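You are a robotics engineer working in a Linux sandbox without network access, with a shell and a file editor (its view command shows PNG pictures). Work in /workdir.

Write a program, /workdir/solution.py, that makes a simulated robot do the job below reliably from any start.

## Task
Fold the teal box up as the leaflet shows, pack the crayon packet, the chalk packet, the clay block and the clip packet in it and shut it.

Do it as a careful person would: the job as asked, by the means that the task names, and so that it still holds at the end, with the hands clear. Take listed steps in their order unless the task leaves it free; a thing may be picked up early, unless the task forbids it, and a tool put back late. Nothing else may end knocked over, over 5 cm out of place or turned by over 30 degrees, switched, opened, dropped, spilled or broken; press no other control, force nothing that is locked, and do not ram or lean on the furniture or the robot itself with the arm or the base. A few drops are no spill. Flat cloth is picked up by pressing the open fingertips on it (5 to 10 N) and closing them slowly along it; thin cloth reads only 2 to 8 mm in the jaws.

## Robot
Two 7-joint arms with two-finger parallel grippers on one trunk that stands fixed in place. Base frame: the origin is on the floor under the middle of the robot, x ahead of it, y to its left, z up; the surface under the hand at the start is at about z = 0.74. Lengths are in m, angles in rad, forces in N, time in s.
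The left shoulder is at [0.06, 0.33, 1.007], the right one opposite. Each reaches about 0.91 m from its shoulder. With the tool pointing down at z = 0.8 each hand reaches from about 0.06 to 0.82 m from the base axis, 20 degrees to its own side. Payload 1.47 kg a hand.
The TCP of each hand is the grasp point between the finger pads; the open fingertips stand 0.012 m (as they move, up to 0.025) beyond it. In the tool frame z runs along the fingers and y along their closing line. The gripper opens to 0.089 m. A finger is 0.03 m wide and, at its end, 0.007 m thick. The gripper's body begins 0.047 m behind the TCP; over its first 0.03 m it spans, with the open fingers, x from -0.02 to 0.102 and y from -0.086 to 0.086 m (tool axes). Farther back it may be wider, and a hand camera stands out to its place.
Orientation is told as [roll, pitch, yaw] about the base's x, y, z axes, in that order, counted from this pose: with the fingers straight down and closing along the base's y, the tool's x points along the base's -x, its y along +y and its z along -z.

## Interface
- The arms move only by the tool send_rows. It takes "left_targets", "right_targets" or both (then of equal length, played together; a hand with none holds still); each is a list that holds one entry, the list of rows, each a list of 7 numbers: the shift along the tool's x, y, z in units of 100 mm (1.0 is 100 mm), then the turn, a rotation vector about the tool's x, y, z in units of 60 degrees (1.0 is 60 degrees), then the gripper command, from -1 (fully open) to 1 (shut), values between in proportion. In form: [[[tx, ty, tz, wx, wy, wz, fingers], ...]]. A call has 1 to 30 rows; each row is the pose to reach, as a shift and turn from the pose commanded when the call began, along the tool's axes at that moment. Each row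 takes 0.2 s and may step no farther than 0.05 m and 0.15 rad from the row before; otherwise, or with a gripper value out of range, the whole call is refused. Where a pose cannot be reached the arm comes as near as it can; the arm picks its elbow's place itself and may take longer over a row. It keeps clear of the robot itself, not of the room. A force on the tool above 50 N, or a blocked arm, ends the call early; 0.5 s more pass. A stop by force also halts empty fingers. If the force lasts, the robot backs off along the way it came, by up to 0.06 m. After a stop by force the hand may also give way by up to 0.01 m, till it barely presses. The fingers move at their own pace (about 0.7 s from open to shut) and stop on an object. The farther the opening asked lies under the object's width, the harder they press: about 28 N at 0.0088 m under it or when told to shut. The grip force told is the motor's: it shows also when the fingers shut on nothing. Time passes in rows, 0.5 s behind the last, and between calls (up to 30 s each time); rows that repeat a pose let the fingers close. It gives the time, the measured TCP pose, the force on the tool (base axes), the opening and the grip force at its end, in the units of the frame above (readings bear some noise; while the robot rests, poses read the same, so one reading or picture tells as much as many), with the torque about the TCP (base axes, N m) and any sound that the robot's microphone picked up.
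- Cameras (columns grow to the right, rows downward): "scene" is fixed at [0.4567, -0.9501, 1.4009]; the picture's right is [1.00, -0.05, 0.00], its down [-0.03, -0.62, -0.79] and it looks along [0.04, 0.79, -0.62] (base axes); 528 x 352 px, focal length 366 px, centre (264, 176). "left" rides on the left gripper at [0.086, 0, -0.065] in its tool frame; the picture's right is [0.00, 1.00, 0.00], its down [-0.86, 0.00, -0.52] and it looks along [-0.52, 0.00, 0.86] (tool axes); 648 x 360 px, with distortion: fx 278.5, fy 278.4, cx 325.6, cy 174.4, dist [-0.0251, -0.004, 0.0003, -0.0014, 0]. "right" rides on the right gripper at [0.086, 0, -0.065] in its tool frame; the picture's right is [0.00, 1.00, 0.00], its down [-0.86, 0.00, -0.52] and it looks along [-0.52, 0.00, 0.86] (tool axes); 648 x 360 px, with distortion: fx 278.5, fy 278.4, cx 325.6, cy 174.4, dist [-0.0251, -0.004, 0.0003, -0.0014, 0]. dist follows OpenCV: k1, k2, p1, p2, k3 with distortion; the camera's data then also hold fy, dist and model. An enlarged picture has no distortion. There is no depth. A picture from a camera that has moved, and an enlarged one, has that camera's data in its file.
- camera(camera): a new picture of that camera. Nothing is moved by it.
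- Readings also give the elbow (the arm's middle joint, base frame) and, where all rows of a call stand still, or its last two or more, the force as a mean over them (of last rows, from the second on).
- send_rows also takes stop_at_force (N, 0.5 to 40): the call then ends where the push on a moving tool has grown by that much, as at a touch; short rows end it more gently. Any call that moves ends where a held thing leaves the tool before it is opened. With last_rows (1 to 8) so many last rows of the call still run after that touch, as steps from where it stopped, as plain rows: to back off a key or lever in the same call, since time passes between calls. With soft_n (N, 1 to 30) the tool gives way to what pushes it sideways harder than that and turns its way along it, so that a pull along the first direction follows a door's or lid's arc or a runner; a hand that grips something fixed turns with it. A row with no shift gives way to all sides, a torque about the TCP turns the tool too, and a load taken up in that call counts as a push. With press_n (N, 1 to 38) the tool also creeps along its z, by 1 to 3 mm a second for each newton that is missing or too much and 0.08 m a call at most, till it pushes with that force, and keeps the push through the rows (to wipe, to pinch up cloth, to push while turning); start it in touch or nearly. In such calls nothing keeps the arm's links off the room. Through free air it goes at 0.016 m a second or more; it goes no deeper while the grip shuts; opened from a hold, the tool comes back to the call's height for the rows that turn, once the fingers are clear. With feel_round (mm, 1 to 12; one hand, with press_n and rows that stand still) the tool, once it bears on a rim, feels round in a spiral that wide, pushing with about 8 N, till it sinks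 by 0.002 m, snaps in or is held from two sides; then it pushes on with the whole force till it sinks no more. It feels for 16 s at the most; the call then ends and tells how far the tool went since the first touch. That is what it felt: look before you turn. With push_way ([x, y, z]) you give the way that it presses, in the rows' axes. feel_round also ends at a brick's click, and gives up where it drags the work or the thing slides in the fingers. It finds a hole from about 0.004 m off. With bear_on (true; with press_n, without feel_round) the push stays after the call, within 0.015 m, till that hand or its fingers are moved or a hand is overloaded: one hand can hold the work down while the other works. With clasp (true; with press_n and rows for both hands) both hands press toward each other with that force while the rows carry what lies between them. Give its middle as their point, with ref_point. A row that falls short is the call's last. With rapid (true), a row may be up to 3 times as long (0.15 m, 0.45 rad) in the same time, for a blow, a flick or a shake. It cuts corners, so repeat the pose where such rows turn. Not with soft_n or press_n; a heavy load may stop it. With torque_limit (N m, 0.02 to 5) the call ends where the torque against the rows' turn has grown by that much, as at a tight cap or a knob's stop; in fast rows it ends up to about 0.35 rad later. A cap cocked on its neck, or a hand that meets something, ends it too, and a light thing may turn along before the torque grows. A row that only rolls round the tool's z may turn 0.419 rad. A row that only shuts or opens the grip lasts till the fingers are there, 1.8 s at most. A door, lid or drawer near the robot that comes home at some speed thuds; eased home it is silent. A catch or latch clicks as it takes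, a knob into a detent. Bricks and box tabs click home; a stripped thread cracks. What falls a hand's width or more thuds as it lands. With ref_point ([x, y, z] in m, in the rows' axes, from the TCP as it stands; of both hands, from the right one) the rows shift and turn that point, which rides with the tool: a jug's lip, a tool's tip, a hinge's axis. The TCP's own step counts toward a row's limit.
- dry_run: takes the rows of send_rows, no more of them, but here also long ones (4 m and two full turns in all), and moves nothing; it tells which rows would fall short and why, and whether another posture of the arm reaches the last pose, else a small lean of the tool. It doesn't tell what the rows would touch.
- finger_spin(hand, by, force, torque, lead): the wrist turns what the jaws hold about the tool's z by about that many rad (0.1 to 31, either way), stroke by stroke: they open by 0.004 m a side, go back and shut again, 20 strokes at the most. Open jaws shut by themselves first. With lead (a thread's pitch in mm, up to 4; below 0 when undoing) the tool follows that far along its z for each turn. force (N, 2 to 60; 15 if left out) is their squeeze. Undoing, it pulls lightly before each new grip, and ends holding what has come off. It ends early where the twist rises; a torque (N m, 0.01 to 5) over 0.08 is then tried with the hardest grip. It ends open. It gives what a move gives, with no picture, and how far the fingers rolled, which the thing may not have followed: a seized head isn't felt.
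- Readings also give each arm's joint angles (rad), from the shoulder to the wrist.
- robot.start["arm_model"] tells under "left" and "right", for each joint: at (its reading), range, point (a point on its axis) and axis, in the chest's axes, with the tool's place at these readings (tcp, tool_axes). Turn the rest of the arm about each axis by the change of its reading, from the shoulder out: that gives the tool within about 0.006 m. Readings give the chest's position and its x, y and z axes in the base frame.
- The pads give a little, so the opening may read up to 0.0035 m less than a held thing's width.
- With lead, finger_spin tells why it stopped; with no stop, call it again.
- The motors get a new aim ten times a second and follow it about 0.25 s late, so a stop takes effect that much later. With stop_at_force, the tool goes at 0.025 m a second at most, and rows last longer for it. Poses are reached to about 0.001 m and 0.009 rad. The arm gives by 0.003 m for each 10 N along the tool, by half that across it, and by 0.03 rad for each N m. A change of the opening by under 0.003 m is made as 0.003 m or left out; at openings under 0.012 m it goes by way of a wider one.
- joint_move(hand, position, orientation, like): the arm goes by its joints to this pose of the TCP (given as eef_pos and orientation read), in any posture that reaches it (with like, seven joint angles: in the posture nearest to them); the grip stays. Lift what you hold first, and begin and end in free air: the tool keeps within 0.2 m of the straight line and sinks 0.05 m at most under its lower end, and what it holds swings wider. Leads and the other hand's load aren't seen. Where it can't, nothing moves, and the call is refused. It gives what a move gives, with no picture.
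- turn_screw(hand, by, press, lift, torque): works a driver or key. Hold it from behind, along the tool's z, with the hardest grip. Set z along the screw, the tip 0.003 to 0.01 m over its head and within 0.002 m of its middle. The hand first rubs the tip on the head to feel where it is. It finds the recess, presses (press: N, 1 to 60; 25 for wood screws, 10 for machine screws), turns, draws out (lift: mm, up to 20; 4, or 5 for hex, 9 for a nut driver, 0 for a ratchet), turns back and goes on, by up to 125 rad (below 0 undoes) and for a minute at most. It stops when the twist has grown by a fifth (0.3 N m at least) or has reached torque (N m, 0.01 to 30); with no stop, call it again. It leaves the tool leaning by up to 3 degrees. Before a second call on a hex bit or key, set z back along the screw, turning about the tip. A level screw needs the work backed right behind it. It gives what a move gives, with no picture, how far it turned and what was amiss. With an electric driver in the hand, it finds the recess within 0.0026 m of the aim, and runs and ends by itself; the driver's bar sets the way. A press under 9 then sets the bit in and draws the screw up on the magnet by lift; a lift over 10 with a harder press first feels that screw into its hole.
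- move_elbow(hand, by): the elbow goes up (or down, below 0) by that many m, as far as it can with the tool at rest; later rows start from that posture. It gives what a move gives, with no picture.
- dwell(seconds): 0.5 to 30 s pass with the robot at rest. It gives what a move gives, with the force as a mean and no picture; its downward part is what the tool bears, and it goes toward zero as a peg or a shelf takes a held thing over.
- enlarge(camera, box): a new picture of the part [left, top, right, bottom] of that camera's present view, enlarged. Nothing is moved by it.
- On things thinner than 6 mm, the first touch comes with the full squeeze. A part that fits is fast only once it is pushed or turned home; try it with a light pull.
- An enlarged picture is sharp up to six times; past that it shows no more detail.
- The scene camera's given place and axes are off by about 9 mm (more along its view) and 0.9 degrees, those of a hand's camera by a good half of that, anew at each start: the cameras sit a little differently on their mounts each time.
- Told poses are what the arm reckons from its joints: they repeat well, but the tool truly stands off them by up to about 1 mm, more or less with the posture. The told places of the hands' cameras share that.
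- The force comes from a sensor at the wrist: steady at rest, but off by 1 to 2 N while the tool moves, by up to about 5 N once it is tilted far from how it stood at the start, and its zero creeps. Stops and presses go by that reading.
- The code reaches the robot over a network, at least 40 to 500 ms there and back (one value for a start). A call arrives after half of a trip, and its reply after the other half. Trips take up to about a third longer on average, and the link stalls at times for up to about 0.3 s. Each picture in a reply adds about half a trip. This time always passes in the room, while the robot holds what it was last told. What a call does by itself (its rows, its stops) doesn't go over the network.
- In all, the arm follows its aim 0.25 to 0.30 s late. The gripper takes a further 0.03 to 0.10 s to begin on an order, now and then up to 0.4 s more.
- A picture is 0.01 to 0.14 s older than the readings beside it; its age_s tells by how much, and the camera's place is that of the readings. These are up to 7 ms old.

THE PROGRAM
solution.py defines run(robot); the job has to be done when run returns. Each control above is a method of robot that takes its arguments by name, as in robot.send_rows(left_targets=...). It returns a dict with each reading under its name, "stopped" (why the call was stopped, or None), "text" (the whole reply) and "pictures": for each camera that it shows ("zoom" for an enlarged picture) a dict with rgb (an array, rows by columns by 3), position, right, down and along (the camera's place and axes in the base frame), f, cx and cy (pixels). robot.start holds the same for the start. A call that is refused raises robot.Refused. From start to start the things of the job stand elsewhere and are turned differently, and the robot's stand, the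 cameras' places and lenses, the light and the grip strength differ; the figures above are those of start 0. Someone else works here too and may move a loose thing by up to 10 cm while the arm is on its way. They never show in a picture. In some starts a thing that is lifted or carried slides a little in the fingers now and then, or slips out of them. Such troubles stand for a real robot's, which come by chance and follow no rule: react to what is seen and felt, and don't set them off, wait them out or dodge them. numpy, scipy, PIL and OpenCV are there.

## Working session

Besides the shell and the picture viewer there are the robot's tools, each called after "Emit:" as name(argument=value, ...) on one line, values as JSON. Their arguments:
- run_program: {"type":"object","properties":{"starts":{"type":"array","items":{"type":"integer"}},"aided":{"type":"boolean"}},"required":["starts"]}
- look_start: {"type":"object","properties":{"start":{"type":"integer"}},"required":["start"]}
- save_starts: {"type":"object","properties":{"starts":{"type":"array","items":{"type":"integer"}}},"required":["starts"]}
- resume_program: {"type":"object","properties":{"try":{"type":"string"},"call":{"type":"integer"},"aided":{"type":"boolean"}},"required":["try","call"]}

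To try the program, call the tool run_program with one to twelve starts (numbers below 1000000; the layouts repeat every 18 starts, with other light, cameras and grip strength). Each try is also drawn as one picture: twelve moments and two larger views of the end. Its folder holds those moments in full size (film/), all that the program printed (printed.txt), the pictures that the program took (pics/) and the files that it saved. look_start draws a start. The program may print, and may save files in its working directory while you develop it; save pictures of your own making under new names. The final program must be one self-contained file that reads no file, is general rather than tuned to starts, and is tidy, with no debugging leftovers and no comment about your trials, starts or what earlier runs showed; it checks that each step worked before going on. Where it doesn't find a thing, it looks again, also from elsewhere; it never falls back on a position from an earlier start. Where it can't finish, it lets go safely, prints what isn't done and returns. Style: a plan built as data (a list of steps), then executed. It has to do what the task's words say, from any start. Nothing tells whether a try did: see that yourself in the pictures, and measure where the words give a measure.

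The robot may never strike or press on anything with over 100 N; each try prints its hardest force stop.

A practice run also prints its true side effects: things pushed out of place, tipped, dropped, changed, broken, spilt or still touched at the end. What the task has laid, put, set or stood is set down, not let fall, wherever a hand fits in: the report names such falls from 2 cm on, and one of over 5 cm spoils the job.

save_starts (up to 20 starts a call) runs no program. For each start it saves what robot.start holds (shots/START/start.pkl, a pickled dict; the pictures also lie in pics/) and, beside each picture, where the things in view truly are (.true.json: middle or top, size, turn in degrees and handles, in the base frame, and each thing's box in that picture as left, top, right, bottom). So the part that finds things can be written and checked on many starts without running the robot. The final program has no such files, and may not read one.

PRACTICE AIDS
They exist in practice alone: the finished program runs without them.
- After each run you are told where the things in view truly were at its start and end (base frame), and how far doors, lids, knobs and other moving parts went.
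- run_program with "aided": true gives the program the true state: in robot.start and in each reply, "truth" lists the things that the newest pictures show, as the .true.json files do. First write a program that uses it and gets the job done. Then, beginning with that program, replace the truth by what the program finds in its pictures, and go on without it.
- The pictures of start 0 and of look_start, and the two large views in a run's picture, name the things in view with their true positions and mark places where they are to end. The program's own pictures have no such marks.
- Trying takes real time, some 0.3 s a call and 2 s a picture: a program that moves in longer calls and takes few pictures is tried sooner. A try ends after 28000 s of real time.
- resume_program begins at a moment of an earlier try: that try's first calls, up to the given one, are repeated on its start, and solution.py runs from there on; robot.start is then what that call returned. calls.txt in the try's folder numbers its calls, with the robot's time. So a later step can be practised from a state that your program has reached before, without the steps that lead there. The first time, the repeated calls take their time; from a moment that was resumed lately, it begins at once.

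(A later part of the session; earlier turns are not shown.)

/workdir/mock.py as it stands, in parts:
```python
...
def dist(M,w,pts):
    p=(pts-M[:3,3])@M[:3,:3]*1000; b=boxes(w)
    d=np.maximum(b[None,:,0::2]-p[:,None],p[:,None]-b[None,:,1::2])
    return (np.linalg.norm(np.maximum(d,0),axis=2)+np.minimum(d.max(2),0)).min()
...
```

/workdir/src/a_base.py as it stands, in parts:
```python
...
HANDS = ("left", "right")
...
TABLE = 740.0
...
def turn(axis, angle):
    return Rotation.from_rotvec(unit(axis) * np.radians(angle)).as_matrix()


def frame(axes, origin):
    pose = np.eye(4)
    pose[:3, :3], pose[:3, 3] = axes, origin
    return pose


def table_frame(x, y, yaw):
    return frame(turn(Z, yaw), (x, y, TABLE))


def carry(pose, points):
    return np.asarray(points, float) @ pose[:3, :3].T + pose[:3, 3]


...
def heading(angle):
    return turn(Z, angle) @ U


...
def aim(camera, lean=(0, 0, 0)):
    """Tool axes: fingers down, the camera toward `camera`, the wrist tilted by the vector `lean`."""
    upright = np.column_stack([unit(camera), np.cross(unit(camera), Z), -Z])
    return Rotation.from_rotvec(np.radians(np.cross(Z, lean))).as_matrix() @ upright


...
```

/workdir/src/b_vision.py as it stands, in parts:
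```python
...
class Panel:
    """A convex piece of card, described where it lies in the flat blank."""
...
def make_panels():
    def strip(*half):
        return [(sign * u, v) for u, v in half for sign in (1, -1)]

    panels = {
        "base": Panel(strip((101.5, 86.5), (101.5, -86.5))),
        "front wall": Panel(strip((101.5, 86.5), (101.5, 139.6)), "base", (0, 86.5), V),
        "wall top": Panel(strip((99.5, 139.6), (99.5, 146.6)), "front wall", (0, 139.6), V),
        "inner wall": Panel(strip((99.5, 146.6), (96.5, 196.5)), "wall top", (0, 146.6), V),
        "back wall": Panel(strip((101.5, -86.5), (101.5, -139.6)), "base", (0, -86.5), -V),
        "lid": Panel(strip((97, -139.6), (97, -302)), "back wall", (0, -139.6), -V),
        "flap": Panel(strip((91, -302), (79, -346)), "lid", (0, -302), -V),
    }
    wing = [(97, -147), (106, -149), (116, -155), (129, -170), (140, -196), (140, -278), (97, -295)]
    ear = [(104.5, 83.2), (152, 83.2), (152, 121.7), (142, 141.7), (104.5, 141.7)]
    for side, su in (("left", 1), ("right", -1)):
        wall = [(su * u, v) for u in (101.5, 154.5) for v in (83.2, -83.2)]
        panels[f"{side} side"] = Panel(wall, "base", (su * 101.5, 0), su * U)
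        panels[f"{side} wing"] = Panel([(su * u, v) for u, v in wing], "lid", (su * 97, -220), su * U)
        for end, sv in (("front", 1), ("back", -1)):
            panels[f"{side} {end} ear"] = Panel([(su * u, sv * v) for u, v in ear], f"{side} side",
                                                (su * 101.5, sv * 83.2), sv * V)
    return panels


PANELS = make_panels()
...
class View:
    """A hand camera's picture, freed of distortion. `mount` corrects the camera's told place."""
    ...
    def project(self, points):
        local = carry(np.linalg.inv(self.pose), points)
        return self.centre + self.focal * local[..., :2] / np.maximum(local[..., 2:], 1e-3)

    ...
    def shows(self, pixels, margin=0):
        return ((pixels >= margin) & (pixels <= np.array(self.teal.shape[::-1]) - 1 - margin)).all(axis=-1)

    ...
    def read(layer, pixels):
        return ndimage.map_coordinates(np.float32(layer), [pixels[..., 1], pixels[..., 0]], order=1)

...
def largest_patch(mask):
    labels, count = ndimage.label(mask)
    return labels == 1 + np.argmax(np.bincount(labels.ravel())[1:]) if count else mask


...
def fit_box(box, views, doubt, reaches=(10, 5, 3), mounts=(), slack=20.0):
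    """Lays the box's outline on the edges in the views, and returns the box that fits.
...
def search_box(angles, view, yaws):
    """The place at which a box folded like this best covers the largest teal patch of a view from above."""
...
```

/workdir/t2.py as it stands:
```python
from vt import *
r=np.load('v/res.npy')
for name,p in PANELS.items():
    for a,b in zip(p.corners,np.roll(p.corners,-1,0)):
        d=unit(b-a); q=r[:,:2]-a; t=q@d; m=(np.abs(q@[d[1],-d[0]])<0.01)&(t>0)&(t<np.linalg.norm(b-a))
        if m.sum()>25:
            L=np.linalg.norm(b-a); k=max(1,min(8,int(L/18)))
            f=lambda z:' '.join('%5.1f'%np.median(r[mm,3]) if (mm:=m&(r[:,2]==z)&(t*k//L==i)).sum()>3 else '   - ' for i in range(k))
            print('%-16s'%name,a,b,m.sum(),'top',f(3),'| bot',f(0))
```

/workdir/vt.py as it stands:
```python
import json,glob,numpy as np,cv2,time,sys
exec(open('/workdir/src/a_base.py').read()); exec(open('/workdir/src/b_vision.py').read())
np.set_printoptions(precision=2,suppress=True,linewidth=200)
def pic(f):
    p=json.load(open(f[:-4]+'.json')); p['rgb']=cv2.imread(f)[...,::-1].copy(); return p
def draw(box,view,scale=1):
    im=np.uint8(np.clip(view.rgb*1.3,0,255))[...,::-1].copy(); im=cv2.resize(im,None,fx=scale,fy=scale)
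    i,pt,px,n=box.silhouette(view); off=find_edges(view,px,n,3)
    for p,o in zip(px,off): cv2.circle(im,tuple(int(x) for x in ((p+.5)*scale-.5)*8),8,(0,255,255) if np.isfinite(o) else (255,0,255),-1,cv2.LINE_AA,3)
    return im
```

View /workdir/v/a.png

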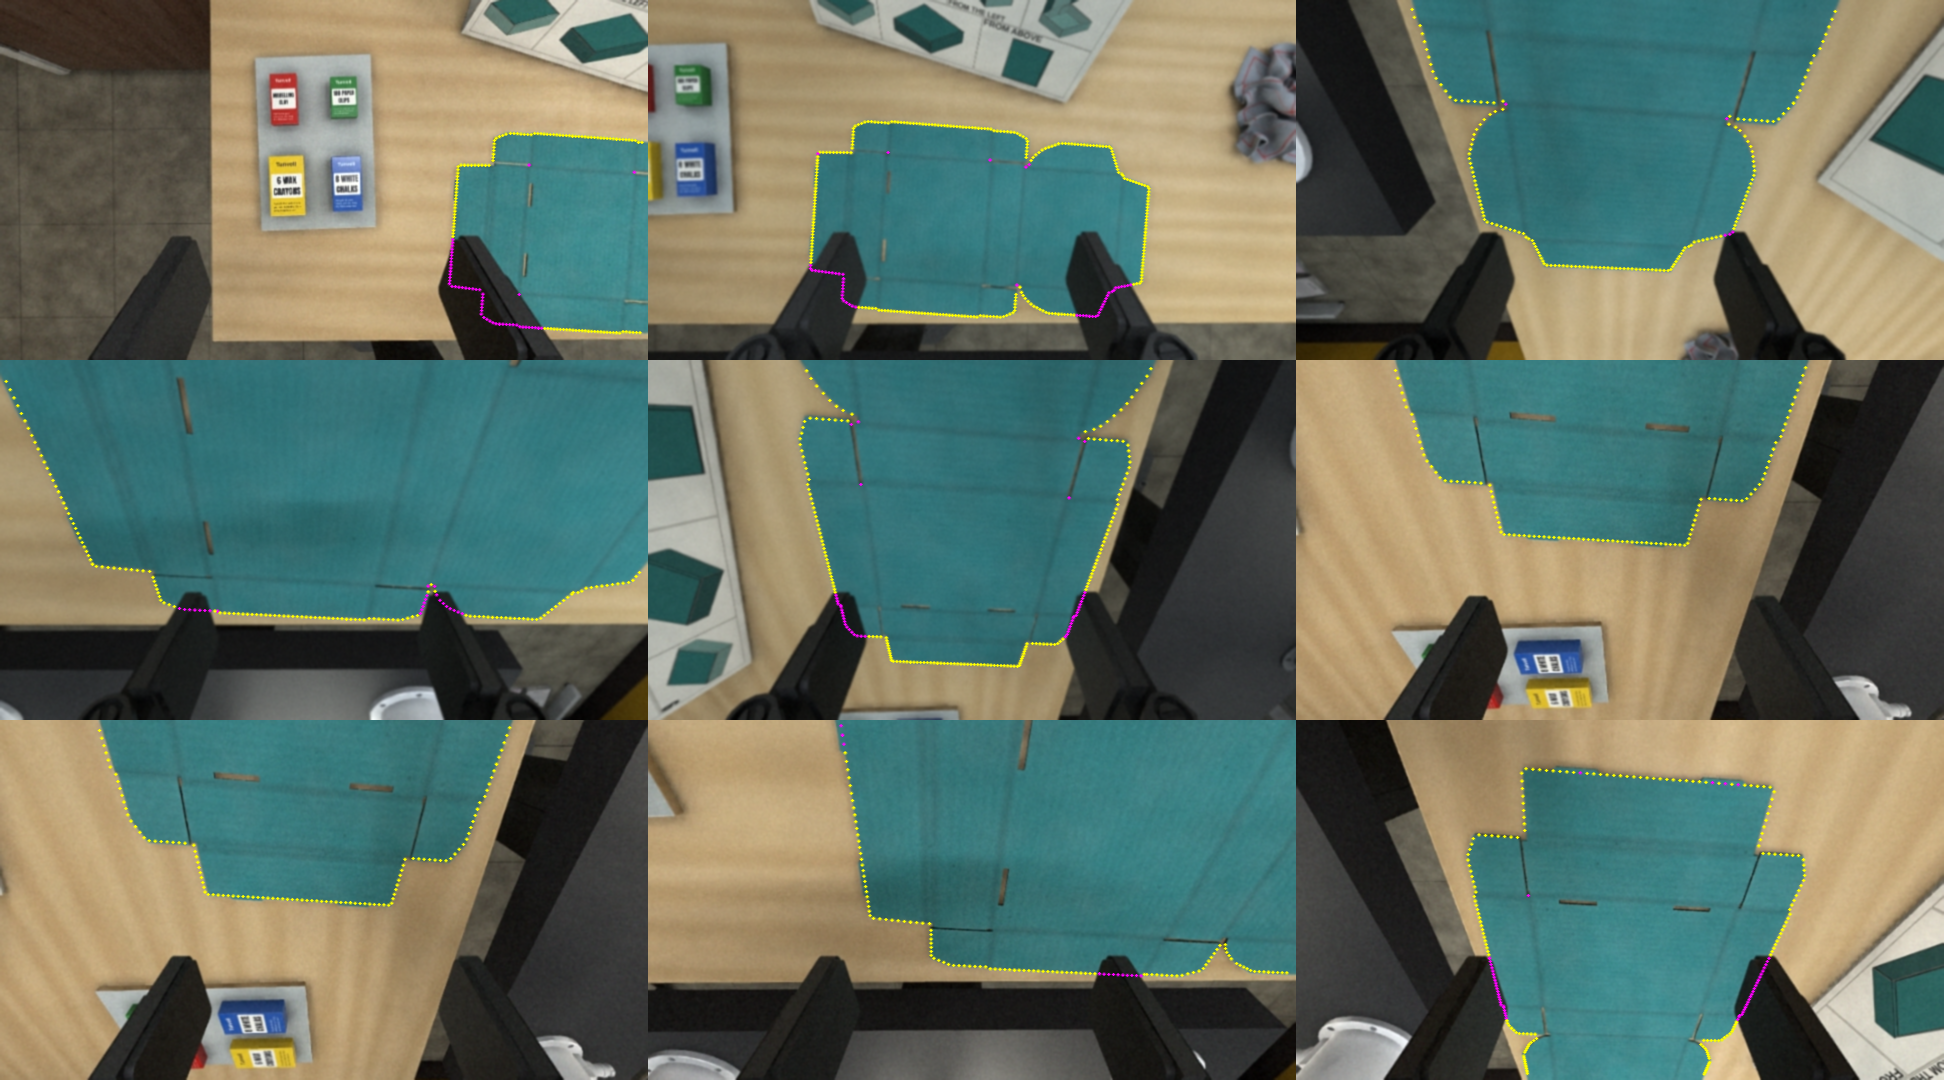

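```bash
cd /workdir; python3 - <<'E'
s=open('src/b_vision.py').read()
s=s.replace('strip((99.5, 139.6), (99.5, 146.6))','strip((98.6, 139.6), (98.6, 146.6))').replace('strip((99.5, 146.6), (96.5, 196.5))','strip((98.6, 146.6), (95.6, 196.5))')
s=s.replace('strip((91, -302), (79, -346))','strip((91.5, -302), (79.5, -346))')
s=s.replace('(129, -170), (140, -196), (140, -278)','(128, -170), (140.8, -196), (140.8, -278)').replace('(142, 141.7), (104.5, 141.7)','(142, 142.2), (104.5, 142.2)').replace('(101.5, 154.5)','(101.5, 154.3)')
s=s.replace('''        for end, sv in''','''        tab = [(su * u, v) for u, v in ((37, 196.5), (73, 196.5), (71, 199.3), (39, 199.3))]
        panels[f"{side} tab"] = Panel(tab, "inner wall", (0, 196.5), V)
        for end, sv in''')
open('src/b_vision.py','w').write(s)
E
cat > t1.py <<'E'
from vt import *
TR={1:(495,-277,28),3:(457,-299,-32),11:(490,-276,0),13:(571,-254,11),15:(421,-174,-4),8:(392,-173,8)}
res={}
for s in TR:
    M={h:np.zeros(6) for h in HANDS}
    fs=[f for f in sorted(glob.glob(f'runs/041_start{s}/pics/*.png')) if 'scene' not in f and '000_' not in f]
    vs=[View(pic(f),M['left' if 'left' in f else 'right']) for f in fs]
    b0=search_box(None,vs[1],range(0,360,15))
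    b0=fit_box(b0,[vs[1]],{},reaches=(25,12,6,3),slack=50)
    for h in('right','left'):
      ws=[v for v in vs if v.mount is M[h]]
      b=b0=fit_box(b0,ws,{},reaches=(20,10,5,3,3),mounts=[M[h]])
      print(s,h,b.place-TR[s],'rms %.2f n %d'%(b.gaps.std(),len(b.gaps)),M[h],np.array([fit_box(b,[v],{}).place-b.place for v in ws]).round(1).tolist())
      k=0
      for v,idx,pt,seen,n in b.edges:
        g=b.gaps[k:k+len(idx)]; k+=len(idx); d=carry(np.linalg.inv(v.pose),carry(b.pose,pt))[:,2]/278
        res.setdefault('all',[]).append(np.column_stack([pt,-g*d]))
np.save('v/res.npy',np.vstack(res['all']))
E
python3 t1.py; python3 t2.py | grep -v right
```

```text
1 right [-0.63  1.81  0.25] rms 0.23 n 821 [ 2.13  1.01 -5.57 -0.44  0.38 -0.08] [[-0.0, 0.0, -0.0], [0.3, 0.0, -0.1], [-0.0, 0.2, 0.1], [0.0, -0.2, 0.0]]
1 left [-0.18  1.49  0.09] rms 0.26 n 566 [-0.53  2.3  10.89  0.27  0.56  0.41] [[0.1, 0.0, -0.1], [-0.0, 0.0, 0.0], [0.1, 0.0, 0.1], [-0.0, -0.0, -0.0]]
3 right [  0.79   1.13 359.86] rms 0.38 n 805 [-0.12 -5.17 -8.47 -0.05 -0.04  0.17] [[0.4, 0.5, 0.0], [-0.4, -0.5, 0.0], [0.3, -0.3, -0.0], [-0.0, 0.5, -0.1]]
3 left [  1.01  -0.62 359.67] rms 0.29 n 545 [-2.8  -2.3   9.2   0.17 -0.19  0.56] [[0.1, -0.0, 0.0], [0.0, 0.2, 0.1], [0.5, -0.2, 0.0], [-0.1, -0.1, -0.0]]
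11 right [-0.29  1.74 -0.35] rms 0.32 n 751 [-0.24 -3.17 -6.95 -0.46  0.23 -0.11] [[-0.1, 0.2, 0.0], [0.3, -0.4, -0.1], [0.5, 0.1, -0.1], [-0.2, -0.1, 0.0]]
11 left [-0.14  1.48 -0.4 ] rms 0.22 n 534 [ 2.16  2.99 -5.39  0.38  0.05  0.27] [[0.0, -0.0, -0.0], [-0.1, 0.0, -0.0], [0.1, 0.1, 0.0], [-0.0, -0.1, -0.0]]
13 right [ 0.78 -0.37  0.23] rms 0.27 n 856 [-1.24 -5.82  5.07 -0.2   0.18  0.17] [[-0.1, 0.1, -0.0], [0.3, -0.2, -0.1], [0.2, 0.2, 0.0], [-0.1, -0.1, 0.0]]
13 left [0.64 1.2  0.21] rms 0.24 n 561 [-0.01 -0.33 -2.31  0.08  0.13 -0.22] [[-0.1, -0.2, -0.0], [-0.1, 0.3, -0.0], [0.4, 0.1, 0.1], [-0.1, -0.1, -0.1]]
15 right [ 0.42 -1.3   0.02] rms 0.26 n 762 [ 2.21 -2.09 -7.49 -0.77  0.62  0.02] [[-0.1, 0.1, 0.1], [0.1, -0.3, -0.0], [0.3, 0.2, -0.1], [-0.1, -0.0, -0.0]]
15 left [-1.56  0.67 -0.17] rms 0.28 n 518 [-0.34 -0.09  8.35 -0.48  0.37  0.17] [[0.2, 0.4, -0.1], [-0.2, 0.1, -0.0], [0.2, -0.1, -0.0], [-0.1, -0.1, -0.0]]
8 right [ 0.06  0.07 -0.16] rms 0.34 n 776 [ 0.45  2.13 -0.95 -0.57 -0.16 -0.28] [[0.2, 0.2, 0.0], [0.3, -0.4, -0.1], [0.2, 0.3, 0.0], [-0.2, 0.1, 0.0]]
8 left [1.37 2.11 0.03] rms 0.21 n 519 [ 2.87 -3.53  4.56 -0.37 -0.2   0.12] [[0.2, -0.3, 0.1], [-0.1, 0.0, -0.0], [0.0, 0.1, 0.0], [-0.0, -0.0, -0.0]]
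wall top         [-98.6 146.6] [-98.6 139.6] 32 top  -0.3 | bot    - 
inner wall       [ 98.6 146.6] [ 95.6 196.5] 298 top  -0.2  -0.1 | bot  -0.2  -0.2
inner wall       [ 95.6 196.5] [-95.6 196.5] 880 top   0.2    -    0.0   0.0   0.0   0.1    -    0.1 | bot  -0.0    -   -0.0  -0.0  -0.0   0.0    -   -0.0
inner wall       [-95.6 196.5] [-98.6 146.6] 336 top  -0.1  -0.2 | bot  -0.2  -0.2
lid              [ -97.  -139.6] [ -97. -302.] 27 top  -0.1    -     -     -     -     -     -   -0.1 | bot    -     -     -     -     -     -     -     - 
lid              [  97. -302.] [  97.  -139.6] 27 top  -0.1    -     -     -     -     -     -   -0.0 | bot    -     -     -     -     -     -     -     - 
flap             [ -91.5 -302. ] [ -79.5 -346. ] 110 top   0.2   0.3 | bot    -     - 
flap             [ -79.5 -346. ] [  79.5 -346. ] 399 top   0.1   0.1   0.1   0.1   0.1   0.1   0.1   0.1 | bot    -     -     -     -     -     -     -     - 
flap             [  79.5 -346. ] [  91.5 -302. ] 117 top   0.3   0.2 | bot    -     - 
left side        [154.3 -83.2] [154.3  83.2] 786 top  -0.4  -0.2  -0.3  -0.3  -0.3  -0.3  -0.2  -0.3 | bot  -0.1  -0.1  -0.1  -0.2  -0.1  -0.1  -0.1  -0.1
left wing        [  97. -295.] [ 140.8 -278. ] 113 top   0.1   0.0 | bot    -     - 
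left wing        [ 140.8 -278. ] [ 140.8 -196. ] 255 top   0.2   0.3   0.3   0.3 | bot    -     -     -     - 
left wing        [ 140.8 -196. ] [ 128. -170.] 105 top   0.3 | bot   0.3
left wing        [ 128. -170.] [ 116. -155.] 66 top  -0.1 | bot  -0.4
left wing        [ 116. -155.] [ 106. -149.] 35 top   0.2 | bot  -0.0
left tab         [ 37.  196.5] [ 73.  196.5] 34 top   0.4   0.6 | bot    -    0.7
left tab         [ 71.  199.3] [ 39.  199.3] 226 top   0.1 | bot   0.1
left front ear   [152.   83.2] [152.  121.7] 188 top   0.1   0.1 | bot   0.2   0.2
left front ear   [152.  121.7] [142.  142.2] 113 top   0.3 | bot   0.4
left front ear   [142.  142.2] [104.5 142.2] 216 top   0.2   0.2 | bot  -0.2  -0.2
left back ear    [ 104.5 -142.2] [ 142.  -142.2] 142 top   0.4   0.3 | bot   0.1   0.2
left back ear    [ 142.  -142.2] [ 152.  -121.7] 79 top   0.2 | bot    - 
left back ear    [ 152.  -121.7] [152.  -83.2] 131 top  -0.1  -0.1 | bot    -     - 
```

```bash
cd /workdir; cat > t3.py <<'E'
from vt import *
import pickle
tiles={}
for s in range(36):
    st=pickle.load(open(f'shots/{s}/start.pkl','rb')); v=View(st['pictures']['left'],np.zeros(6))
    tr={t['name']:t for t in json.load(open(f'shots/{s}/pics/000_left.true.json'))['things']}
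    for n in('crayon packet','chalk packet','clay block','clip packet'):
        if n not in tr: continue
        t=tr[n]; P=frame(turn(Z,t['yaw']),np.array(t['centre'])*1000+[0,0,9])
        g=np.stack(np.meshgrid(np.arange(-50,50),np.arange(-70,70),[0]),-1)[:,:,0]
        px=np.float32(v.project(carry(P,g))); tiles.setdefault(n,[]).append(cv2.remap(v.rgb,px[...,0],px[...,1],1))
rows=[]
for n,T in tiles.items():
    H=[cv2.cvtColor(t/255,cv2.COLOR_RGB2HSV) for t in T]
    sat=[np.percentile(h[45:95,35:65,1],80) for h in H]; o=np.argsort(sat)
    hue=[np.median(h[40:100,35:65,0][h[40:100,35:65,1]>np.percentile(h[40:100,35:65,1],80)]) for h in H]
    print(n,len(T),np.array(sat)[o].round(2)[[0,1,2,3,4,6,10,-1]],np.sort(hue).round()[[0,1,2,len(T)//2,-2,-1]])
    rows.append(np.hstack([T[i] for i in list(o[:12])+list(o[-4:])]))
cv2.imwrite('v/a.png',np.uint8(np.vstack(rows))[...,::-1])
E
python3 t3.py
```

```text
crayon packet 36 [0.27 0.38 0.42 0.42 0.43 0.49 0.53 0.75] [44. 44. 45. 48. 51. 55.]
chalk packet 36 [0.19 0.19 0.19 0.24 0.3  0.44 0.46 0.67] [218. 218. 218. 221. 224. 224.]
clay block 36 [0.22 0.23 0.29 0.36 0.39 0.48 0.54 0.68] [  1.   1.   1.   3. 359. 359.]
clip packet 36 [0.   0.   0.   0.32 0.34 0.35 0.37 0.47] [110. 115. 115. 125. 139.  nan]
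numpy/_core/fromnumeric.py:3860: RuntimeWarning: Mean of empty slice.
  return _methods._mean(a, axis=axis, dtype=dtype,
numpy/_core/_methods.py:144: RuntimeWarning: invalid value encountered in divide
  ret = ret.dtype.type(ret / rcount)
```

View /workdir/v/a.png

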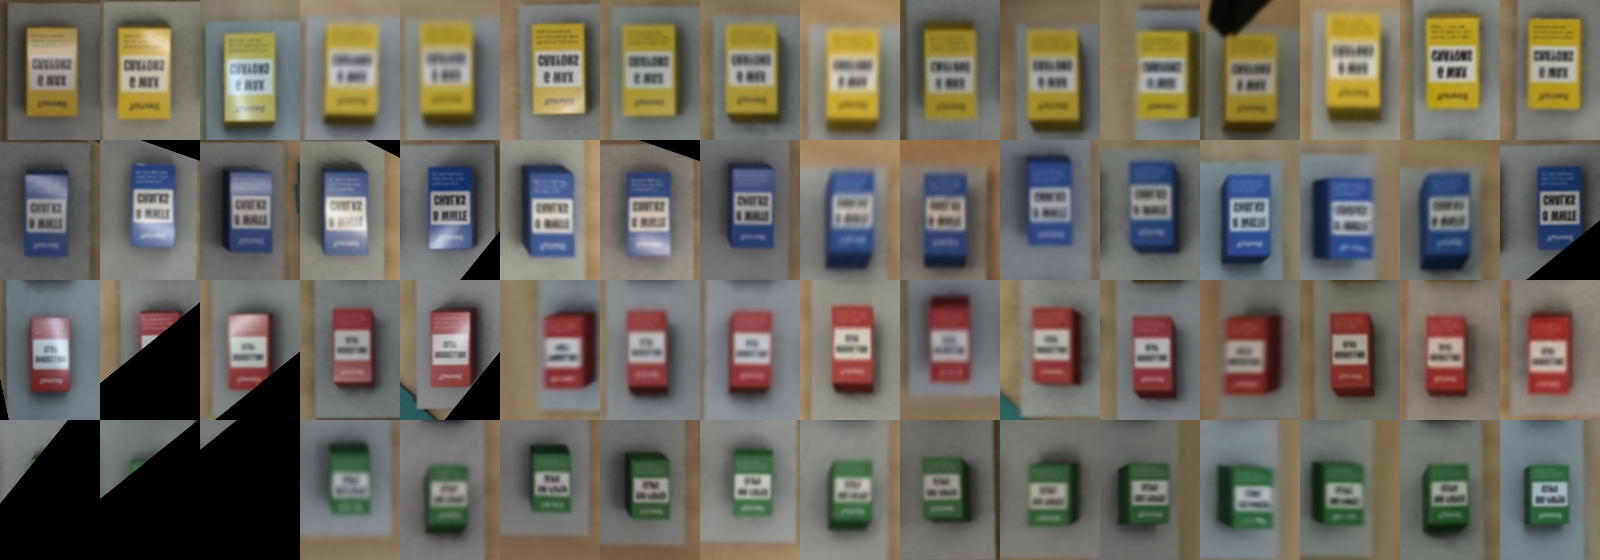

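```bash
cd /workdir; cat > truthlib.py <<'E'
import json,numpy as np,re,glob
def layout(s):
    tr={}
    for k in(s%18,s%18+18):
        for c in('scene','left','right'):
            for t in json.load(open(f'/workdir/shots/{k}/pics/000_{c}.true.json'))['things']: tr.setdefault(t['name'],t)
    return tr
E
cat > t4.py <<'E'
from vt import *
from truthlib import layout
import mock
for s in range(18):
    tr=layout(s); e=tr.get('box leaflet'); b=tr['teal box']
    o=tr['order board']
    if not e: print(s,'no easel', o['centre'],o['yaw']); continue
    E=frame(turn(Z,e['yaw']),[e['centre'][0]*1000,e['centre'][1]*1000,740])
    pts=np.array([[u,-96+172*t,265*t] for u in np.linspace(-210,210,43) for t in np.linspace(0,1,30)]+[[u,96-20*t,265*t] for u in np.linspace(-210,210,43) for t in np.linspace(0,1,30)]); pts=carry(E,pts)/1000
    out=''
    for n in('crayon packet','chalk packet','clay block','clip packet'):
        t=tr[n]; a=(t['yaw']+90+107)%180-107; r=[]
        for aa in(a,a+180):
            r.append(min(mock.dist(frame(aim(heading(aa)),np.array(t['centre'])+[0,0,z]),66,pts) for z in(0.012,0.06,0.11)))
        out+=' | %4.0f %3.0f %3.0f'%(a,*r)
    print(s,np.array(e['centre'][:2])*1000,e['yaw'],np.array(o['centre'][:2])*1000,out)
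E
python3 t4.py
```

```text
0 no easel [0.644, 0.118, 0.744] -88.0
1 [ 832. -285.] -77.0 [623. 141.]  |  -85 205 247 |  -85 230 273 |  -85  78 121 |  -85 126 157Traceback (most recent call last):
  File "/workdir/t4.py", line 6, in <module>
    o=tr['order board']
      ~~^^^^^^^^^^^^^^^
KeyError: 'order board'
```

```bash
cd /workdir; cat > src/b2_table.py <<'E'
# ---------------------------------------------------------------- the table and the packets

class TableMap:
    """How far each spot lies from the things on the table, and from its near edge."""

    CELL = 4
    CORNER = np.array([100.0, -900.0])

    def __init__(self, views):
        cells = np.moveaxis(np.mgrid[:230, :360], 0, -1)
        ground = np.concatenate([self.CORNER + self.CELL * cells, np.full((230, 360, 1), TABLE)], axis=-1)
        free, taken = np.zeros((2, 230, 360), bool)
        for view in views:
            pixels = view.project(ground)
            wood, teal, dark = (view.read(layer, pixels) > 0.5 for layer in (view.wood, view.teal, view.dark))
            free |= wood | largest_patch(teal)
            taken |= view.shows(pixels, 3) & ~wood & ~dark
        free = largest_patch(ndimage.binary_opening(ndimage.binary_closing(free), iterations=2))
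        top = np.zeros(free.shape, np.uint8)
        cv2.fillConvexPoly(top, cv2.convexHull(np.int32(np.argwhere(free)[:, ::-1])), 1)
        beyond_edge = np.maximum.accumulate(top, axis=0) > 0
        self.things = ndimage.binary_opening(taken & ~free & ndimage.binary_erosion(beyond_edge, iterations=4),
                                             iterations=2)
        self.to_things = self._distances(~self.things)
        self.to_edge = self._distances(beyond_edge)

    def _distances(self, inside):
        return self.CELL * (ndimage.distance_transform_edt(inside) - ndimage.distance_transform_edt(~inside))

    def read(self, layer, points):
        cells = np.moveaxis((points[..., :2] - self.CORNER) / self.CELL, -1, 0)
        return ndimage.map_coordinates(layer, cells, order=1, mode="nearest")
E
cat >> vt.py <<'E'
exec(open('/workdir/src/b2_table.py').read())
E
cat > t4.py <<'E'
from vt import *
from truthlib import layout
import pickle
ims=[]
for s in range(18):
    vs=[]
    for k in(s,s+18):
        st=pickle.load(open(f'shots/{k}/start.pkl','rb')); vs+=[View(st['pictures'][h],np.zeros(6)) for h in HANDS]
    m=TableMap(vs); tr=layout(s)
    im=np.zeros((230,360,3),np.uint8); im[m.to_edge>0]=(90,140,180); im[m.things]=(255,255,255)
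    P=lambda p:np.int32((p[...,:2]-m.CORNER)/4)[...,::-1]
    b=tr['teal box']; B=table_frame(*np.array(b['centre'][:2])*1000,b['yaw']+180)
    for p in PANELS.values(): cv2.fillConvexPoly(im,P(carry(B,np.c_[p.corners,p.corners[:,:1]*0])).copy(),(130,130,30))
    for n in('crayon packet','chalk packet','clay block','clip packet'):
        t=tr[n]; a=(t['yaw']+90+107)%180-107; F=frame(turn(Z,a),np.array(t['centre'])*1000)
        for x0,x1,y in((-20,20,86),(20,102,22)): cv2.polylines(im,[P(carry(F,[[x0,y,0],[x1,y,0],[x1,-y,0],[x0,-y,0]])).copy()],1,(0,0,255))
    im=im[::-1,::-1].copy(); cv2.putText(im,str(s),(5,20),0,0.7,(0,255,255),2); ims.append(im)
cv2.imwrite('v/a.png',np.vstack([np.hstack((ims+ims[:2])[i*5:i*5+5]) for i in range(4)]))
E
python3 t4.py
```

```text
(no output)
```

View /workdir/v/a.png

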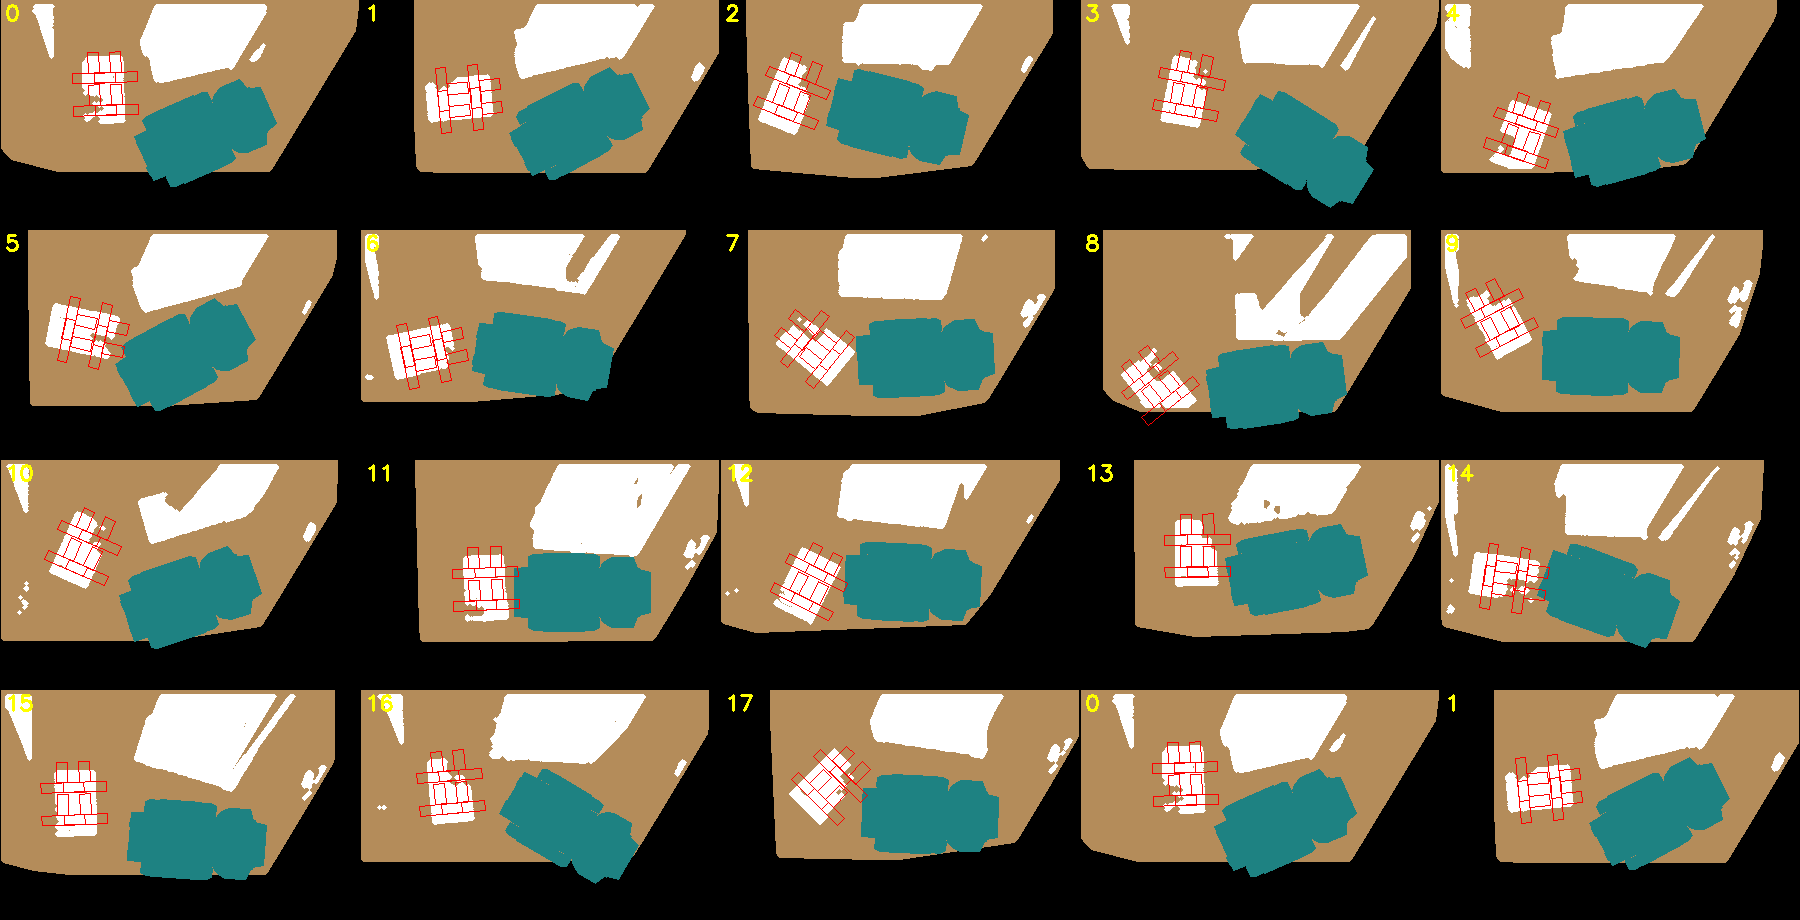

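```bash
cd /workdir; cat sh.sh; for r in 033 034 035 036; do echo == $r; grep -c . runs/${r}_start9/printed.txt; done; grep -hE "^(gripped|twisted|ear done|up|let go|curled|lifted|off|ready|\('roll|rolled|prised|over|dwelt|back|\('swing)" runs/03[3456]_start9/printed.txt | sed -E 's/\(\[0\.[0-9]+, -0\.[0-9]+, 0\.[0-9]+\], [-0-9.]+, [0-9.]+\)//; s/ +/ /g' | cut -c1-170 | head -90
```

```text
#!/bin/bash
# usage: sh.sh run from to [drop-regex]
sed -E "s/\(\[0\.([0-9]+), (-?)0\.([0-9]+), 0\.7([0-9]+)\], (-?[0-9]+)\.0, 0\)/(\1,\2\3,\5)/; s/ +/ /g; s/(, | )(${4:-zzz}) -?[0-9]+//g" runs/$1*/printed.txt | sed -n "$2,$3p" | cut -c1-200
== 033
151
== 034
22
== 035
17
== 036
98
prised r [-138.4 49.5 34.1] w 45.8 F [-10.4 -0.4 2.7] t=29.1 rs 39
let go r [-159.7 50.3 24.3] w 44.1 F [0.1 0.2 0.2] t=30.4 rs 14
over r [-68.1 -20.3 24. ] w 31.5 F [-10. -4.6 18.1] t=34.8 rs 146, rbe -22, rfe -22
dwelt r [-66. -19.9 20. ] w 30.4 F [-5.2 -2.2 10.6] t=44.4 rs 153, rbe -52, rfe -52
back r [-113.1 -20. 83. ] w 29.7 F [0.1 0.3 0.4] t=48.2 rs 90, rbe -27, rfe -27
prised r [138.7 47.8 38.5] w 45.1 F [7.4 0. 1.9] t=68.5 ls 43, rs 90, rfe -27, rbe -27
let go r [161.8 48.9 23.8] w 43.7 F [-0.1 0.3 0. ] t=69.7 ls 16, rs 90, rfe -27, rbe -27
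over r [ 73.1 -19.4 25.9] w 31.5 F [ 5.9 -0.4 11.7] t=74.3 ls 142, rs 90, rfe -27, lbe -14, lfe -14, rbe -27
dwelt r [ 70.8 -19.4 23.5] w 31.1 F [ 4.9 -0.2 10.2] t=83.9 ls 147, rs 90, rfe -27, lbe -28, lfe -28, rbe -27
back r [113.7 -19.3 83.6] w 30.4 F [-0. 0.2 0.3] t=87.7 rs 90, ls 87, rfe -27, lbe -13, lfe -13, rbe -27
gripped r [ 111.2 -131.8 28.8] w 2.8 F [ 1.4 0.3 -0.1] t=106.7 lbe -10, wt 1, lfe -13, rfe -27, ls 88
twisted r [ 78.7 -42. 30.4] w 2.8 F [ 1. -3.7 1.6] t=113.0 lbe 150, wt 1, ls 89, lfe -13, bw -1, rfe -27, rs 90
ear done r [ 53.7 -89.4 74.8] w 24.1 F [0.1 0.2 0. ] t=117.0 wt 1, lbe 80, lfe -13, ls 87, rfe -27, rs 90
gripped r [-110.9 -131.4 28. ] w 2.8 F [1.3 0.1 0. ] t=123.8 rbe -10, wt 1, lfe -12, rfe -27, rs 88, ls 87
twisted r [-77.4 -39.2 29.2] w 3.2 F [-0.5 -1.4 -0.7] t=130.0 rbe 151, wt 1, rs 88, lfe -12, bw -1, rfe -27, ls 87, lbe 80
ear done r [-54.8 -89.3 74.9] w 24.1 F [0.3 0.4 0.1] t=134.0 wt 1, rbe 81, lfe -12, rs 88, rfe -27, ls 87, lbe 80
gripped l [-111.2 132.4 28.2] w 3.2 F [ 1.5 -0.4 -0.1] t=157.0 rfe -11, rbe 81, lbe 80, wt 1, rs 88, ls 87
twisted l [-77.2 39.6 29.6] w 2.8 F [ 1.9 -0.5 1.2] t=163.3 rfe 150, rs 88, rbe 81, lbe 80, wt 1, ls 87
ear done l [-55.6 90.5 74.2] w 24.1 F [-0.2 0.1 -0.5] t=167.3 rfe 80, rbe 81, lbe 80, rs 88, wt 1, ls 87
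gripped l [111. 132.1 28.2] w 3.2 F [ 1.5 -0.1 0.8] t=174.1 lfe -9, rbe 81, lbe 80, wt 1, ls 88, rs 88
twisted l [77.1 40.2 29.4] w 2.8 F [1.6 0.4 0.7] t=180.3 lfe 150, ls 88, rbe 81, lbe 80, wt 1, rs 88, rfe 80
ear done l [53.9 89.8 75. ] w 24.1 F [-0.2 0.4 -0.5] t=184.4 lfe 81, rbe 81, lbe 80, wt 1, ls 87, rfe 80
up l [ -0. 162.1 51.4] w 36.0 F [ 0.4 -0.1 -0.4] t=203.1 wt 12, rbe 81, lbe 80, rfe 80, lfe 81, rs 88, ls 87
let go l [ -0.2 204.7 26.7] w 36.0 F [-0.1 0.6 0.2] t=204.7 wt 12, rbe 81, lbe 80, rs 88, ls 87, rfe 80, lfe 81
curled l [ 0.7 151.7 41.1] w 36.4 F [0.1 4.2 0.3] t=207.7 iw 14, wt 44, fw 13, rbe 81, lbe 80, rfe 80, lfe 81, rs 88, ls 87
gripped l [ 0.7 146.6 31.3] w 2.8 F [ 2.1 -1.7 0.3] t=210.1 iw 15, wt 49, fw 10, rbe 81, lbe 80, rfe 80, lfe 81, rs 88, ls 87
lifted l [ -0.1 137.3 55.8] w 2.8 F [ 1.6 -2.9 -4.7] t=212.4 iw 9, wt 37, fw 31, bw 2, rbe 81, lbe 80, rfe 81, lfe 81, rs 87, ls 87
lifted l [ 0.1 116.1 77.5] w 2.8 F [ 0.7 0.4 -6. ] t=215.1 iw 2, wt 23, bw 3, fw 57, rbe 81, lbe 80, rfe 84, lfe 84, rs 85, ls 84
lifted l [ 0.2 88.9 84.4] w 3.2 F [-1. 4.3 -5.6] t=216.9 iw -5, wt 9, bw 3, fw 85, rbe 81, lbe 80, rfe 89, lfe 89, rs 84, ls 83
back l [ 0. 119.8 73.7] w 30.1 F [0.4 1. 0. ] t=219.2 iw 4, wt 26, fw 50, rbe 81, lbe 80, rfe 82, lfe 81, rs 84, ls 83
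off l [ -0.2 120.6 117.2] w 30.1 F [-0.1 0.4 -0.1] t=221.2 iw 3, rbe 81, lbe 80, wt 24, rs 84, ls 83, fw 40, rfe 80, lfe 81
('roll', (125, 62, 0, 25)) l [ -0.4 125.9 61.1] w 0.0 F [0.2 2.1 1.1] t=224.6 iw 5, wt 49, fw 48, rbe 81, lbe 80, rfe 81, lfe 81, rs 84, ls 83
('roll', (105, 68, 0, 25)) l [ -0.3 106.3 67.3] w 0.0 F [1.1 2.3 1.1] t=226.0 iw 5, wt 48, fw 64, rbe 81, lbe 80, rfe 85, lfe 84, rs 83, ls 81
('roll', (85, 70, 0, 28)) l [-0.5 85.9 69.6] w 0.0 F [-0.4 2.5 0.6] t=227.2 iw 5, wt 48, fw 80, rbe 81, lbe 80, rfe 88, lfe 88, rs 83, ls 81
('roll', (70, 72, 0, 30)) l [-0.6 71.1 71.6] w 0.0 F [-0.9 2.3 1.9] t=228.4 iw 5, wt 48, fw 88, rbe 81, lbe 80, rfe 92, lfe 93, rs 83, ls 82
('roll', (68, 72, 45, 30)) l [-0.2 88.3 61.1] w 45.1 F [0.5 0.8 3.4] t=229.8 wt 58, iw 6, fw 83, rbe 81, lbe 80, rfe 88, lfe 88, rs 83, ls 82
('roll', (50, 67, 45, 30)) l [-0.2 71.3 55.8] w 45.5 F [0.7 2.4 3.2] t=231.0 wt 62, iw 9, fw 91, rbe 81, rfe 100, lbe 80, lfe 99, rs 84, ls 84
('roll', (47, 57, 45, 22)) l [ 0.1 68. 50.2] w 45.8 F [-0. 1.8 5.2] t=232.0 wt 72, iw 14, fw 91, rbe 81, rfe 98, lfe 98, lbe 80, rs 86, ls 86
('roll', (46, 47, 45, 15)) l [-0.1 67.2 42.4] w 45.1 F [-0.2 0.7 4.7] t=233.5 wt 89, iw 14, fw 91, rbe 81, rfe 94, lfe 94, lbe 80, rs 89, ls 89
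('roll', (48, 36, 42, 10)) l [ 0.1 67.6 36.5] w 43.7 F [-1. 0.4 7.7] t=234.6 wt 98, iw 18, fw 91, rbe 81, rfe 93, lfe 93, lbe 80, rs 90, ls 90
('roll', (53, 26, 36, 5)) l [ 0.6 70.3 25.5] w 36.4 F [ 0.5 -0.5 3.7] t=236.8 wt 98, iw 37, fw 90, rfe 91, lfe 91, rbe 81, lbe 80, rs 90, ls 90
('roll', (61, 20, 28, 0)) l [ 0.5 74.5 21.9] w 27.6 F [-0.5 -0.6 4.5] t=237.8 wt 98, iw 51, fw 90, lfe 90, rfe 90, rbe 81, lbe 80, rs 90, ls 90
('roll', (69, 16, 20, 0)) l [ 0.7 77. 20.3] w 22.4 F [-3.2 0.3 10.3] t=239.3 wt 98, iw 60, fw 90, lfe 90, rfe 90, rbe 81, lbe 80, rs 91, ls 90
('roll', (77, 15, 11, 0)) l [ 0.7 78. 20.3] w 21.3 F [-0.9 -4.2 10.3] t=240.3 wt 96, iw 64, fw 89, lfe 90, rfe 90, rbe 81, lbe 80, rs 90, ls 90
('roll', (81, 15, 4, 0)) l [ 0.7 78.2 20.3] w 21.3 F [-1.4 -4.1 9.3] t=241.3 wt 96, iw 64, fw 89, lfe 90, rfe 90, rbe 81, lbe 80, rs 90, ls 90
rolled l [ 0.5 84.5 78.5] w 30.1 F [ 0.2 0.6 -0.4] t=244.4 iw 34, wt 56, rbe 81, lbe 80, fw 51, lfe 85, rfe 88, rs 90, ls 87
prised r [ -42.1 -214.3 41.8] w 43.7 F [0.1 0. 0.2] t=264.5 lbe 80, rbe 80, ls 87, rs 90, lfe 85
let go r [ -68.9 -214.7 32.9] w 43.7 F [0.3 0. 0.5] t=265.7 lbe 80, rbe 80, ls 87, rs 90, lfe 85
over r [ -71.1 -261.5 15.5] w 29.7 F [0.4 0.2 0.5] t=270.5 lbe 80, rbe 80, ls 87, rs 90, lfe 85
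dwelt r [ -71.2 -261.5 15.5] w 29.7 F [0.4 0.2 0.4] t=276.1 lbe 80, rbe 80, ls 87, rs 90, lfe 85
back r [-106.8 -261.8 74.3] w 29.7 F [0.1 0.4 0.4] t=278.9 lbe 80, rbe 80, ls 87, rs 90, lfe 85
prised r [ 123.5 -216.6 32.1] w 45.1 F [ 8.1 -0.2 2.2] t=300.2 llw 42, rbe 80, lbe 80, rs 90, ls 87
let go r [ 144. -215.6 18.7] w 43.7 F [ 0.4 -0.1 0.3] t=302.2 llw 16, rbe 80, lbe 80, rs 90, ls 87
over r [ 72.5 -261.4 17.6] w 30.4 F [1.4 0.1 5.2] t=306.4 llw 148, rbe 80, lbe 80, rs 90, ls 87, rfe 88
dwelt r [ 72.1 -261.9 16.9] w 30.1 F [1.1 0.2 4.8] t=312.0 llw 150, rbe 80, lbe 80, rs 90, ls 87, rfe 88
back r [ 105.7 -261.1 73.7] w 30.1 F [0.4 0.1 0.2] t=314.8 llw 88, rbe 80, lbe 80, rs 90, ls 87, rfe 88
prised r [ 0.2 -331.8 31.3] w 45.8 F [-1.1 -9.5 3.9] t=335.7 lf 43, llw 88, rbe 80, lbe 80, rs 90, ls 87, rfe 88
let go r [ 0.4 -350.5 20.2] w 44.1 F [0.1 0. 0.3] t=336.9 lf 17, llw 88, rbe 80, lbe 80, rs 90, ls 87, rfe 88
over r [ 1.4 -273.4 9. ] w 19.6 F [-0.5 -1.2 4. ] t=340.9 lf 171, llw 88, rbe 80, lbe 80, rs 90, ls 87, rfe 88
dwelt r [ 1.3 -273.5 9.1] w 19.6 F [ 0. -1. 3.7] t=349.5 lf 171, llw 88, rbe 80, lbe 80, rs 90, ls 87, rfe 87
back r [ -0.1 -311.7 75.4] w 19.6 F [ 0.1 -0.3 0.5] t=352.7 lf 100, llw 88, rbe 80, lbe 80, rs 90, ls 87, rfe 87
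gripped r [ -0.4 -301.8 19.5] w 3.2 F [-0.6 -2.5 2. ] t=367.5 lf 95, fw 51, iw 34, rfe 87, wt 56, lfe 85, rs 90, ls 87, llw 88
lifted r [ -0.4 -270.5 126.5] w 3.2 F [-0.4 0.3 -1.4] t=370.1 lf 67, fw 51, iw 34, rfe 86, wt 56, lfe 85, rs 89, l 12, ls 87, rbe 80
lifted r [ -0.4 -187.7 203.8] w 3.2 F [ 0.3 0.3 -2.3] t=372.7 lf 53, fw 51, iw 34, rfe 84, wt 56, lfe 82, rs 85, ls 84, l 9, bw 53
lifted r [ 0.3 -76.5 230.7] w 3.2 F [-0.4 -1.1 -4.4] t=375.3 lf 38, fw 51, iw 34, rfe 83, wt 56, lfe 82, rs 85, ls 83, bw 84, l 7
dwelt r [ 0.3 -76.5 230.7] w 3.2 F [ 0.3 -0.9 -3.9] t=378.9 lf 38, fw 51, iw 34, rfe 83, wt 56, lfe 82, rs 85, ls 83, bw 84, l 7
back r [ -0.2 -207.4 186.6] w 49.7 F [0.2 0.1 0.4] t=381.9 fw 51, iw 34, rfe 83, lf 77, wt 56, lfe 82, rs 85, ls 83, rbe 81
off r [ -0.1 -176.8 222.5] w 49.7 F [0.1 0. 0.3] t=383.1 fw 51, iw 34, rfe 83, wt 56, lfe 82, rs 85, ls 83, rbe 81, bw 33, lbe 80
dwelt r [ 0.1 29.9 50.1] w 49.7 F [0.2 0. 0.5] t=419.5 iw 43, wt 77, fw 29, lfe 79, rfe 80, rs 85, ls 86, rbe 81, lbe 80, bw 34
up r [-0.1 29.8 55.3] w 49.7 F [ 0.1 -0.1 0.4] t=420.7 iw 43, wt 77, fw 29, lfe 79, rfe 80, rs 85, ls 86, rbe 81, lbe 80, bw 34
up r [ 0. 29.5 65.3] w 49.7 F [ 0.3 -0.1 0.8] t=422.1 iw 43, wt 77, fw 29, lfe 79, rfe 80, rs 85, ls 86, rbe 81, lbe 80, bw 34
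up r [-0.2 29.5 95.1] w 49.7 F [0.3 0.1 0.3] t=423.9 iw 43, wt 77, fw 29, lfe 79, rfe 80, rs 85, ls 86, rbe 81, lbe 80, bw 34
up r [ 0.4 29.1 154.7] w 49.7 F [0.1 0.1 0.1] t=426.6 iw 43, wt 77, fw 29, lfe 79, rfe 80, ls 86, rs 85, rbe 81, lbe 80, bw 34
('roll', (125, 62, 0, 25)) l [ -0.5 124.6 62.6] w 0.0 F [0.4 2. 1.7] t=224.7 iw 7, wt 56, fw 43, rbe 81, lbe 80, rfe 80, lfe 81, rs 84, ls 83
('roll', (105, 68, 0, 25)) l [ -0.3 104.1 68.7] w 0.0 F [0.3 2. 1.8] t=226.1 iw 6, wt 54, fw 62, rbe 81, lbe 80, rfe 84, lfe 83, rs 83, ls 82
('roll', (85, 70, 0, 28)) l [ 0.1 84.7 70.3] w 0.0 F [0.9 3. 0.6] t=227.3 iw 6, wt 52, fw 78, rbe 81, lbe 80, rfe 87, lfe 87, rs 83, ls 81
('roll', (70, 72, 0, 30)) l [-0.3 70.1 71.9] w 0.0 F [0.5 2.3 1.4] t=228.5 iw 6, wt 51, fw 87, rbe 81, lbe 80, rfe 90, lfe 92, rs 83, ls 81
('roll', (68, 72, 45, 30)) l [-0.1 86.1 61.6] w 45.1 F [-0. 0.3 3.3] t=229.9 wt 57, iw 7, fw 84, rbe 81, lbe 80, rfe 89, lfe 88, rs 83, ls 81
('roll', (50, 67, 45, 30)) l [-0.1 68.9 56.6] w 45.5 F [0.9 2.3 3. ] t=231.1 wt 60, iw 10, fw 91, rbe 81, lbe 80, rfe 101, lfe 99, rs 84, ls 83
('roll', (47, 57, 45, 22)) l [ 0.4 66.2 52.2] w 45.8 F [-0.9 2.9 8.1] t=232.7 wt 62, iw 21, fw 91, rbe 81, rfe 100, lfe 99, lbe 80, rs 84, ls 84
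('roll', (46, 47, 45, 15)) l [ 0.3 65.9 46.4] w 46.9 F [-1.8 3. 10.4] t=233.7 wt 70, iw 26, fw 91, rbe 81, rfe 97, lfe 98, lbe 80, rs 86, ls 86
('roll', (48, 36, 42, 10)) l [ 0.4 67.6 33.6] w 41.6 F [0.3 0.5 3.8] t=237.7 wt 88, iw 35, fw 90, rfe 93, lfe 93, rbe 81, lbe 80, rs 89, ls 89
('roll', (53, 27, 37, 5)) l [ 0.1 69.9 25.8] w 36.7 F [ 0.1 -0.3 2.8] t=238.7 wt 96, iw 38, fw 90, rfe 90, lfe 92, rbe 81, lbe 80, rs 90, ls 90
('roll', (60, 22, 29, 0)) l [ 0.1 72.5 23.3] w 30.1 F [-0.6 -0.5 4.4] t=239.7 wt 98, iw 48, fw 90, rfe 90, lfe 90, rbe 81, lbe 80, rs 90, ls 90
('roll', (66, 22, 23, 2)) l [-0. 76.1 21.3] w 24.1 F [ 1. -1.6 -1.7] t=243.8 wt 97, iw 59, fw 89, rfe 90, lfe 90, rbe 81, lbe 80, rs 90, ls 90
('roll', (71, 23, 18, 6)) l [-0.2 77.8 22.2] w 20.3 F [ 1.5 -3.3 -2.2] t=245.3 wt 96, iw 64, fw 89, rfe 90, lfe 90, rbe 81, lbe 80, rs 90, ls 90
('roll', (76, 24, 13, 8)) l [-0.3 79. 22.6] w 18.9 F [ 2.3 -6.6 -5.3] t=246.3 wt 88, fw 89, iw 75, rfe 90, lfe 90, rbe 81, lbe 80, rs 90, ls 90
('roll', (80, 22, 8, 4)) l [-0.3 79.4 23.3] w 18.9 F [ 0.6 -5.4 0.3] t=247.3 wt 88, iw 75, fw 89, rfe 90, lfe 90, rbe 81, lbe 80, rs 90, ls 90
('roll', (82, 19, 3, 0)) l [-0.1 79.4 23.7] w 18.5 F [-2.3 -1.9 8.1] t=248.3 wt 88, iw 76, fw 89, rfe 90, lfe 90, rbe 81, lbe 80, rs 90, ls 90
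rolled l [ 0.3 83.3 80.3] w 30.1 F [-0.2 0.8 -0.4] t=252.0 iw 42, wt 56, rbe 81, fw 51, lbe 80, rfe 87, lfe 85, rs 90, ls 87
```

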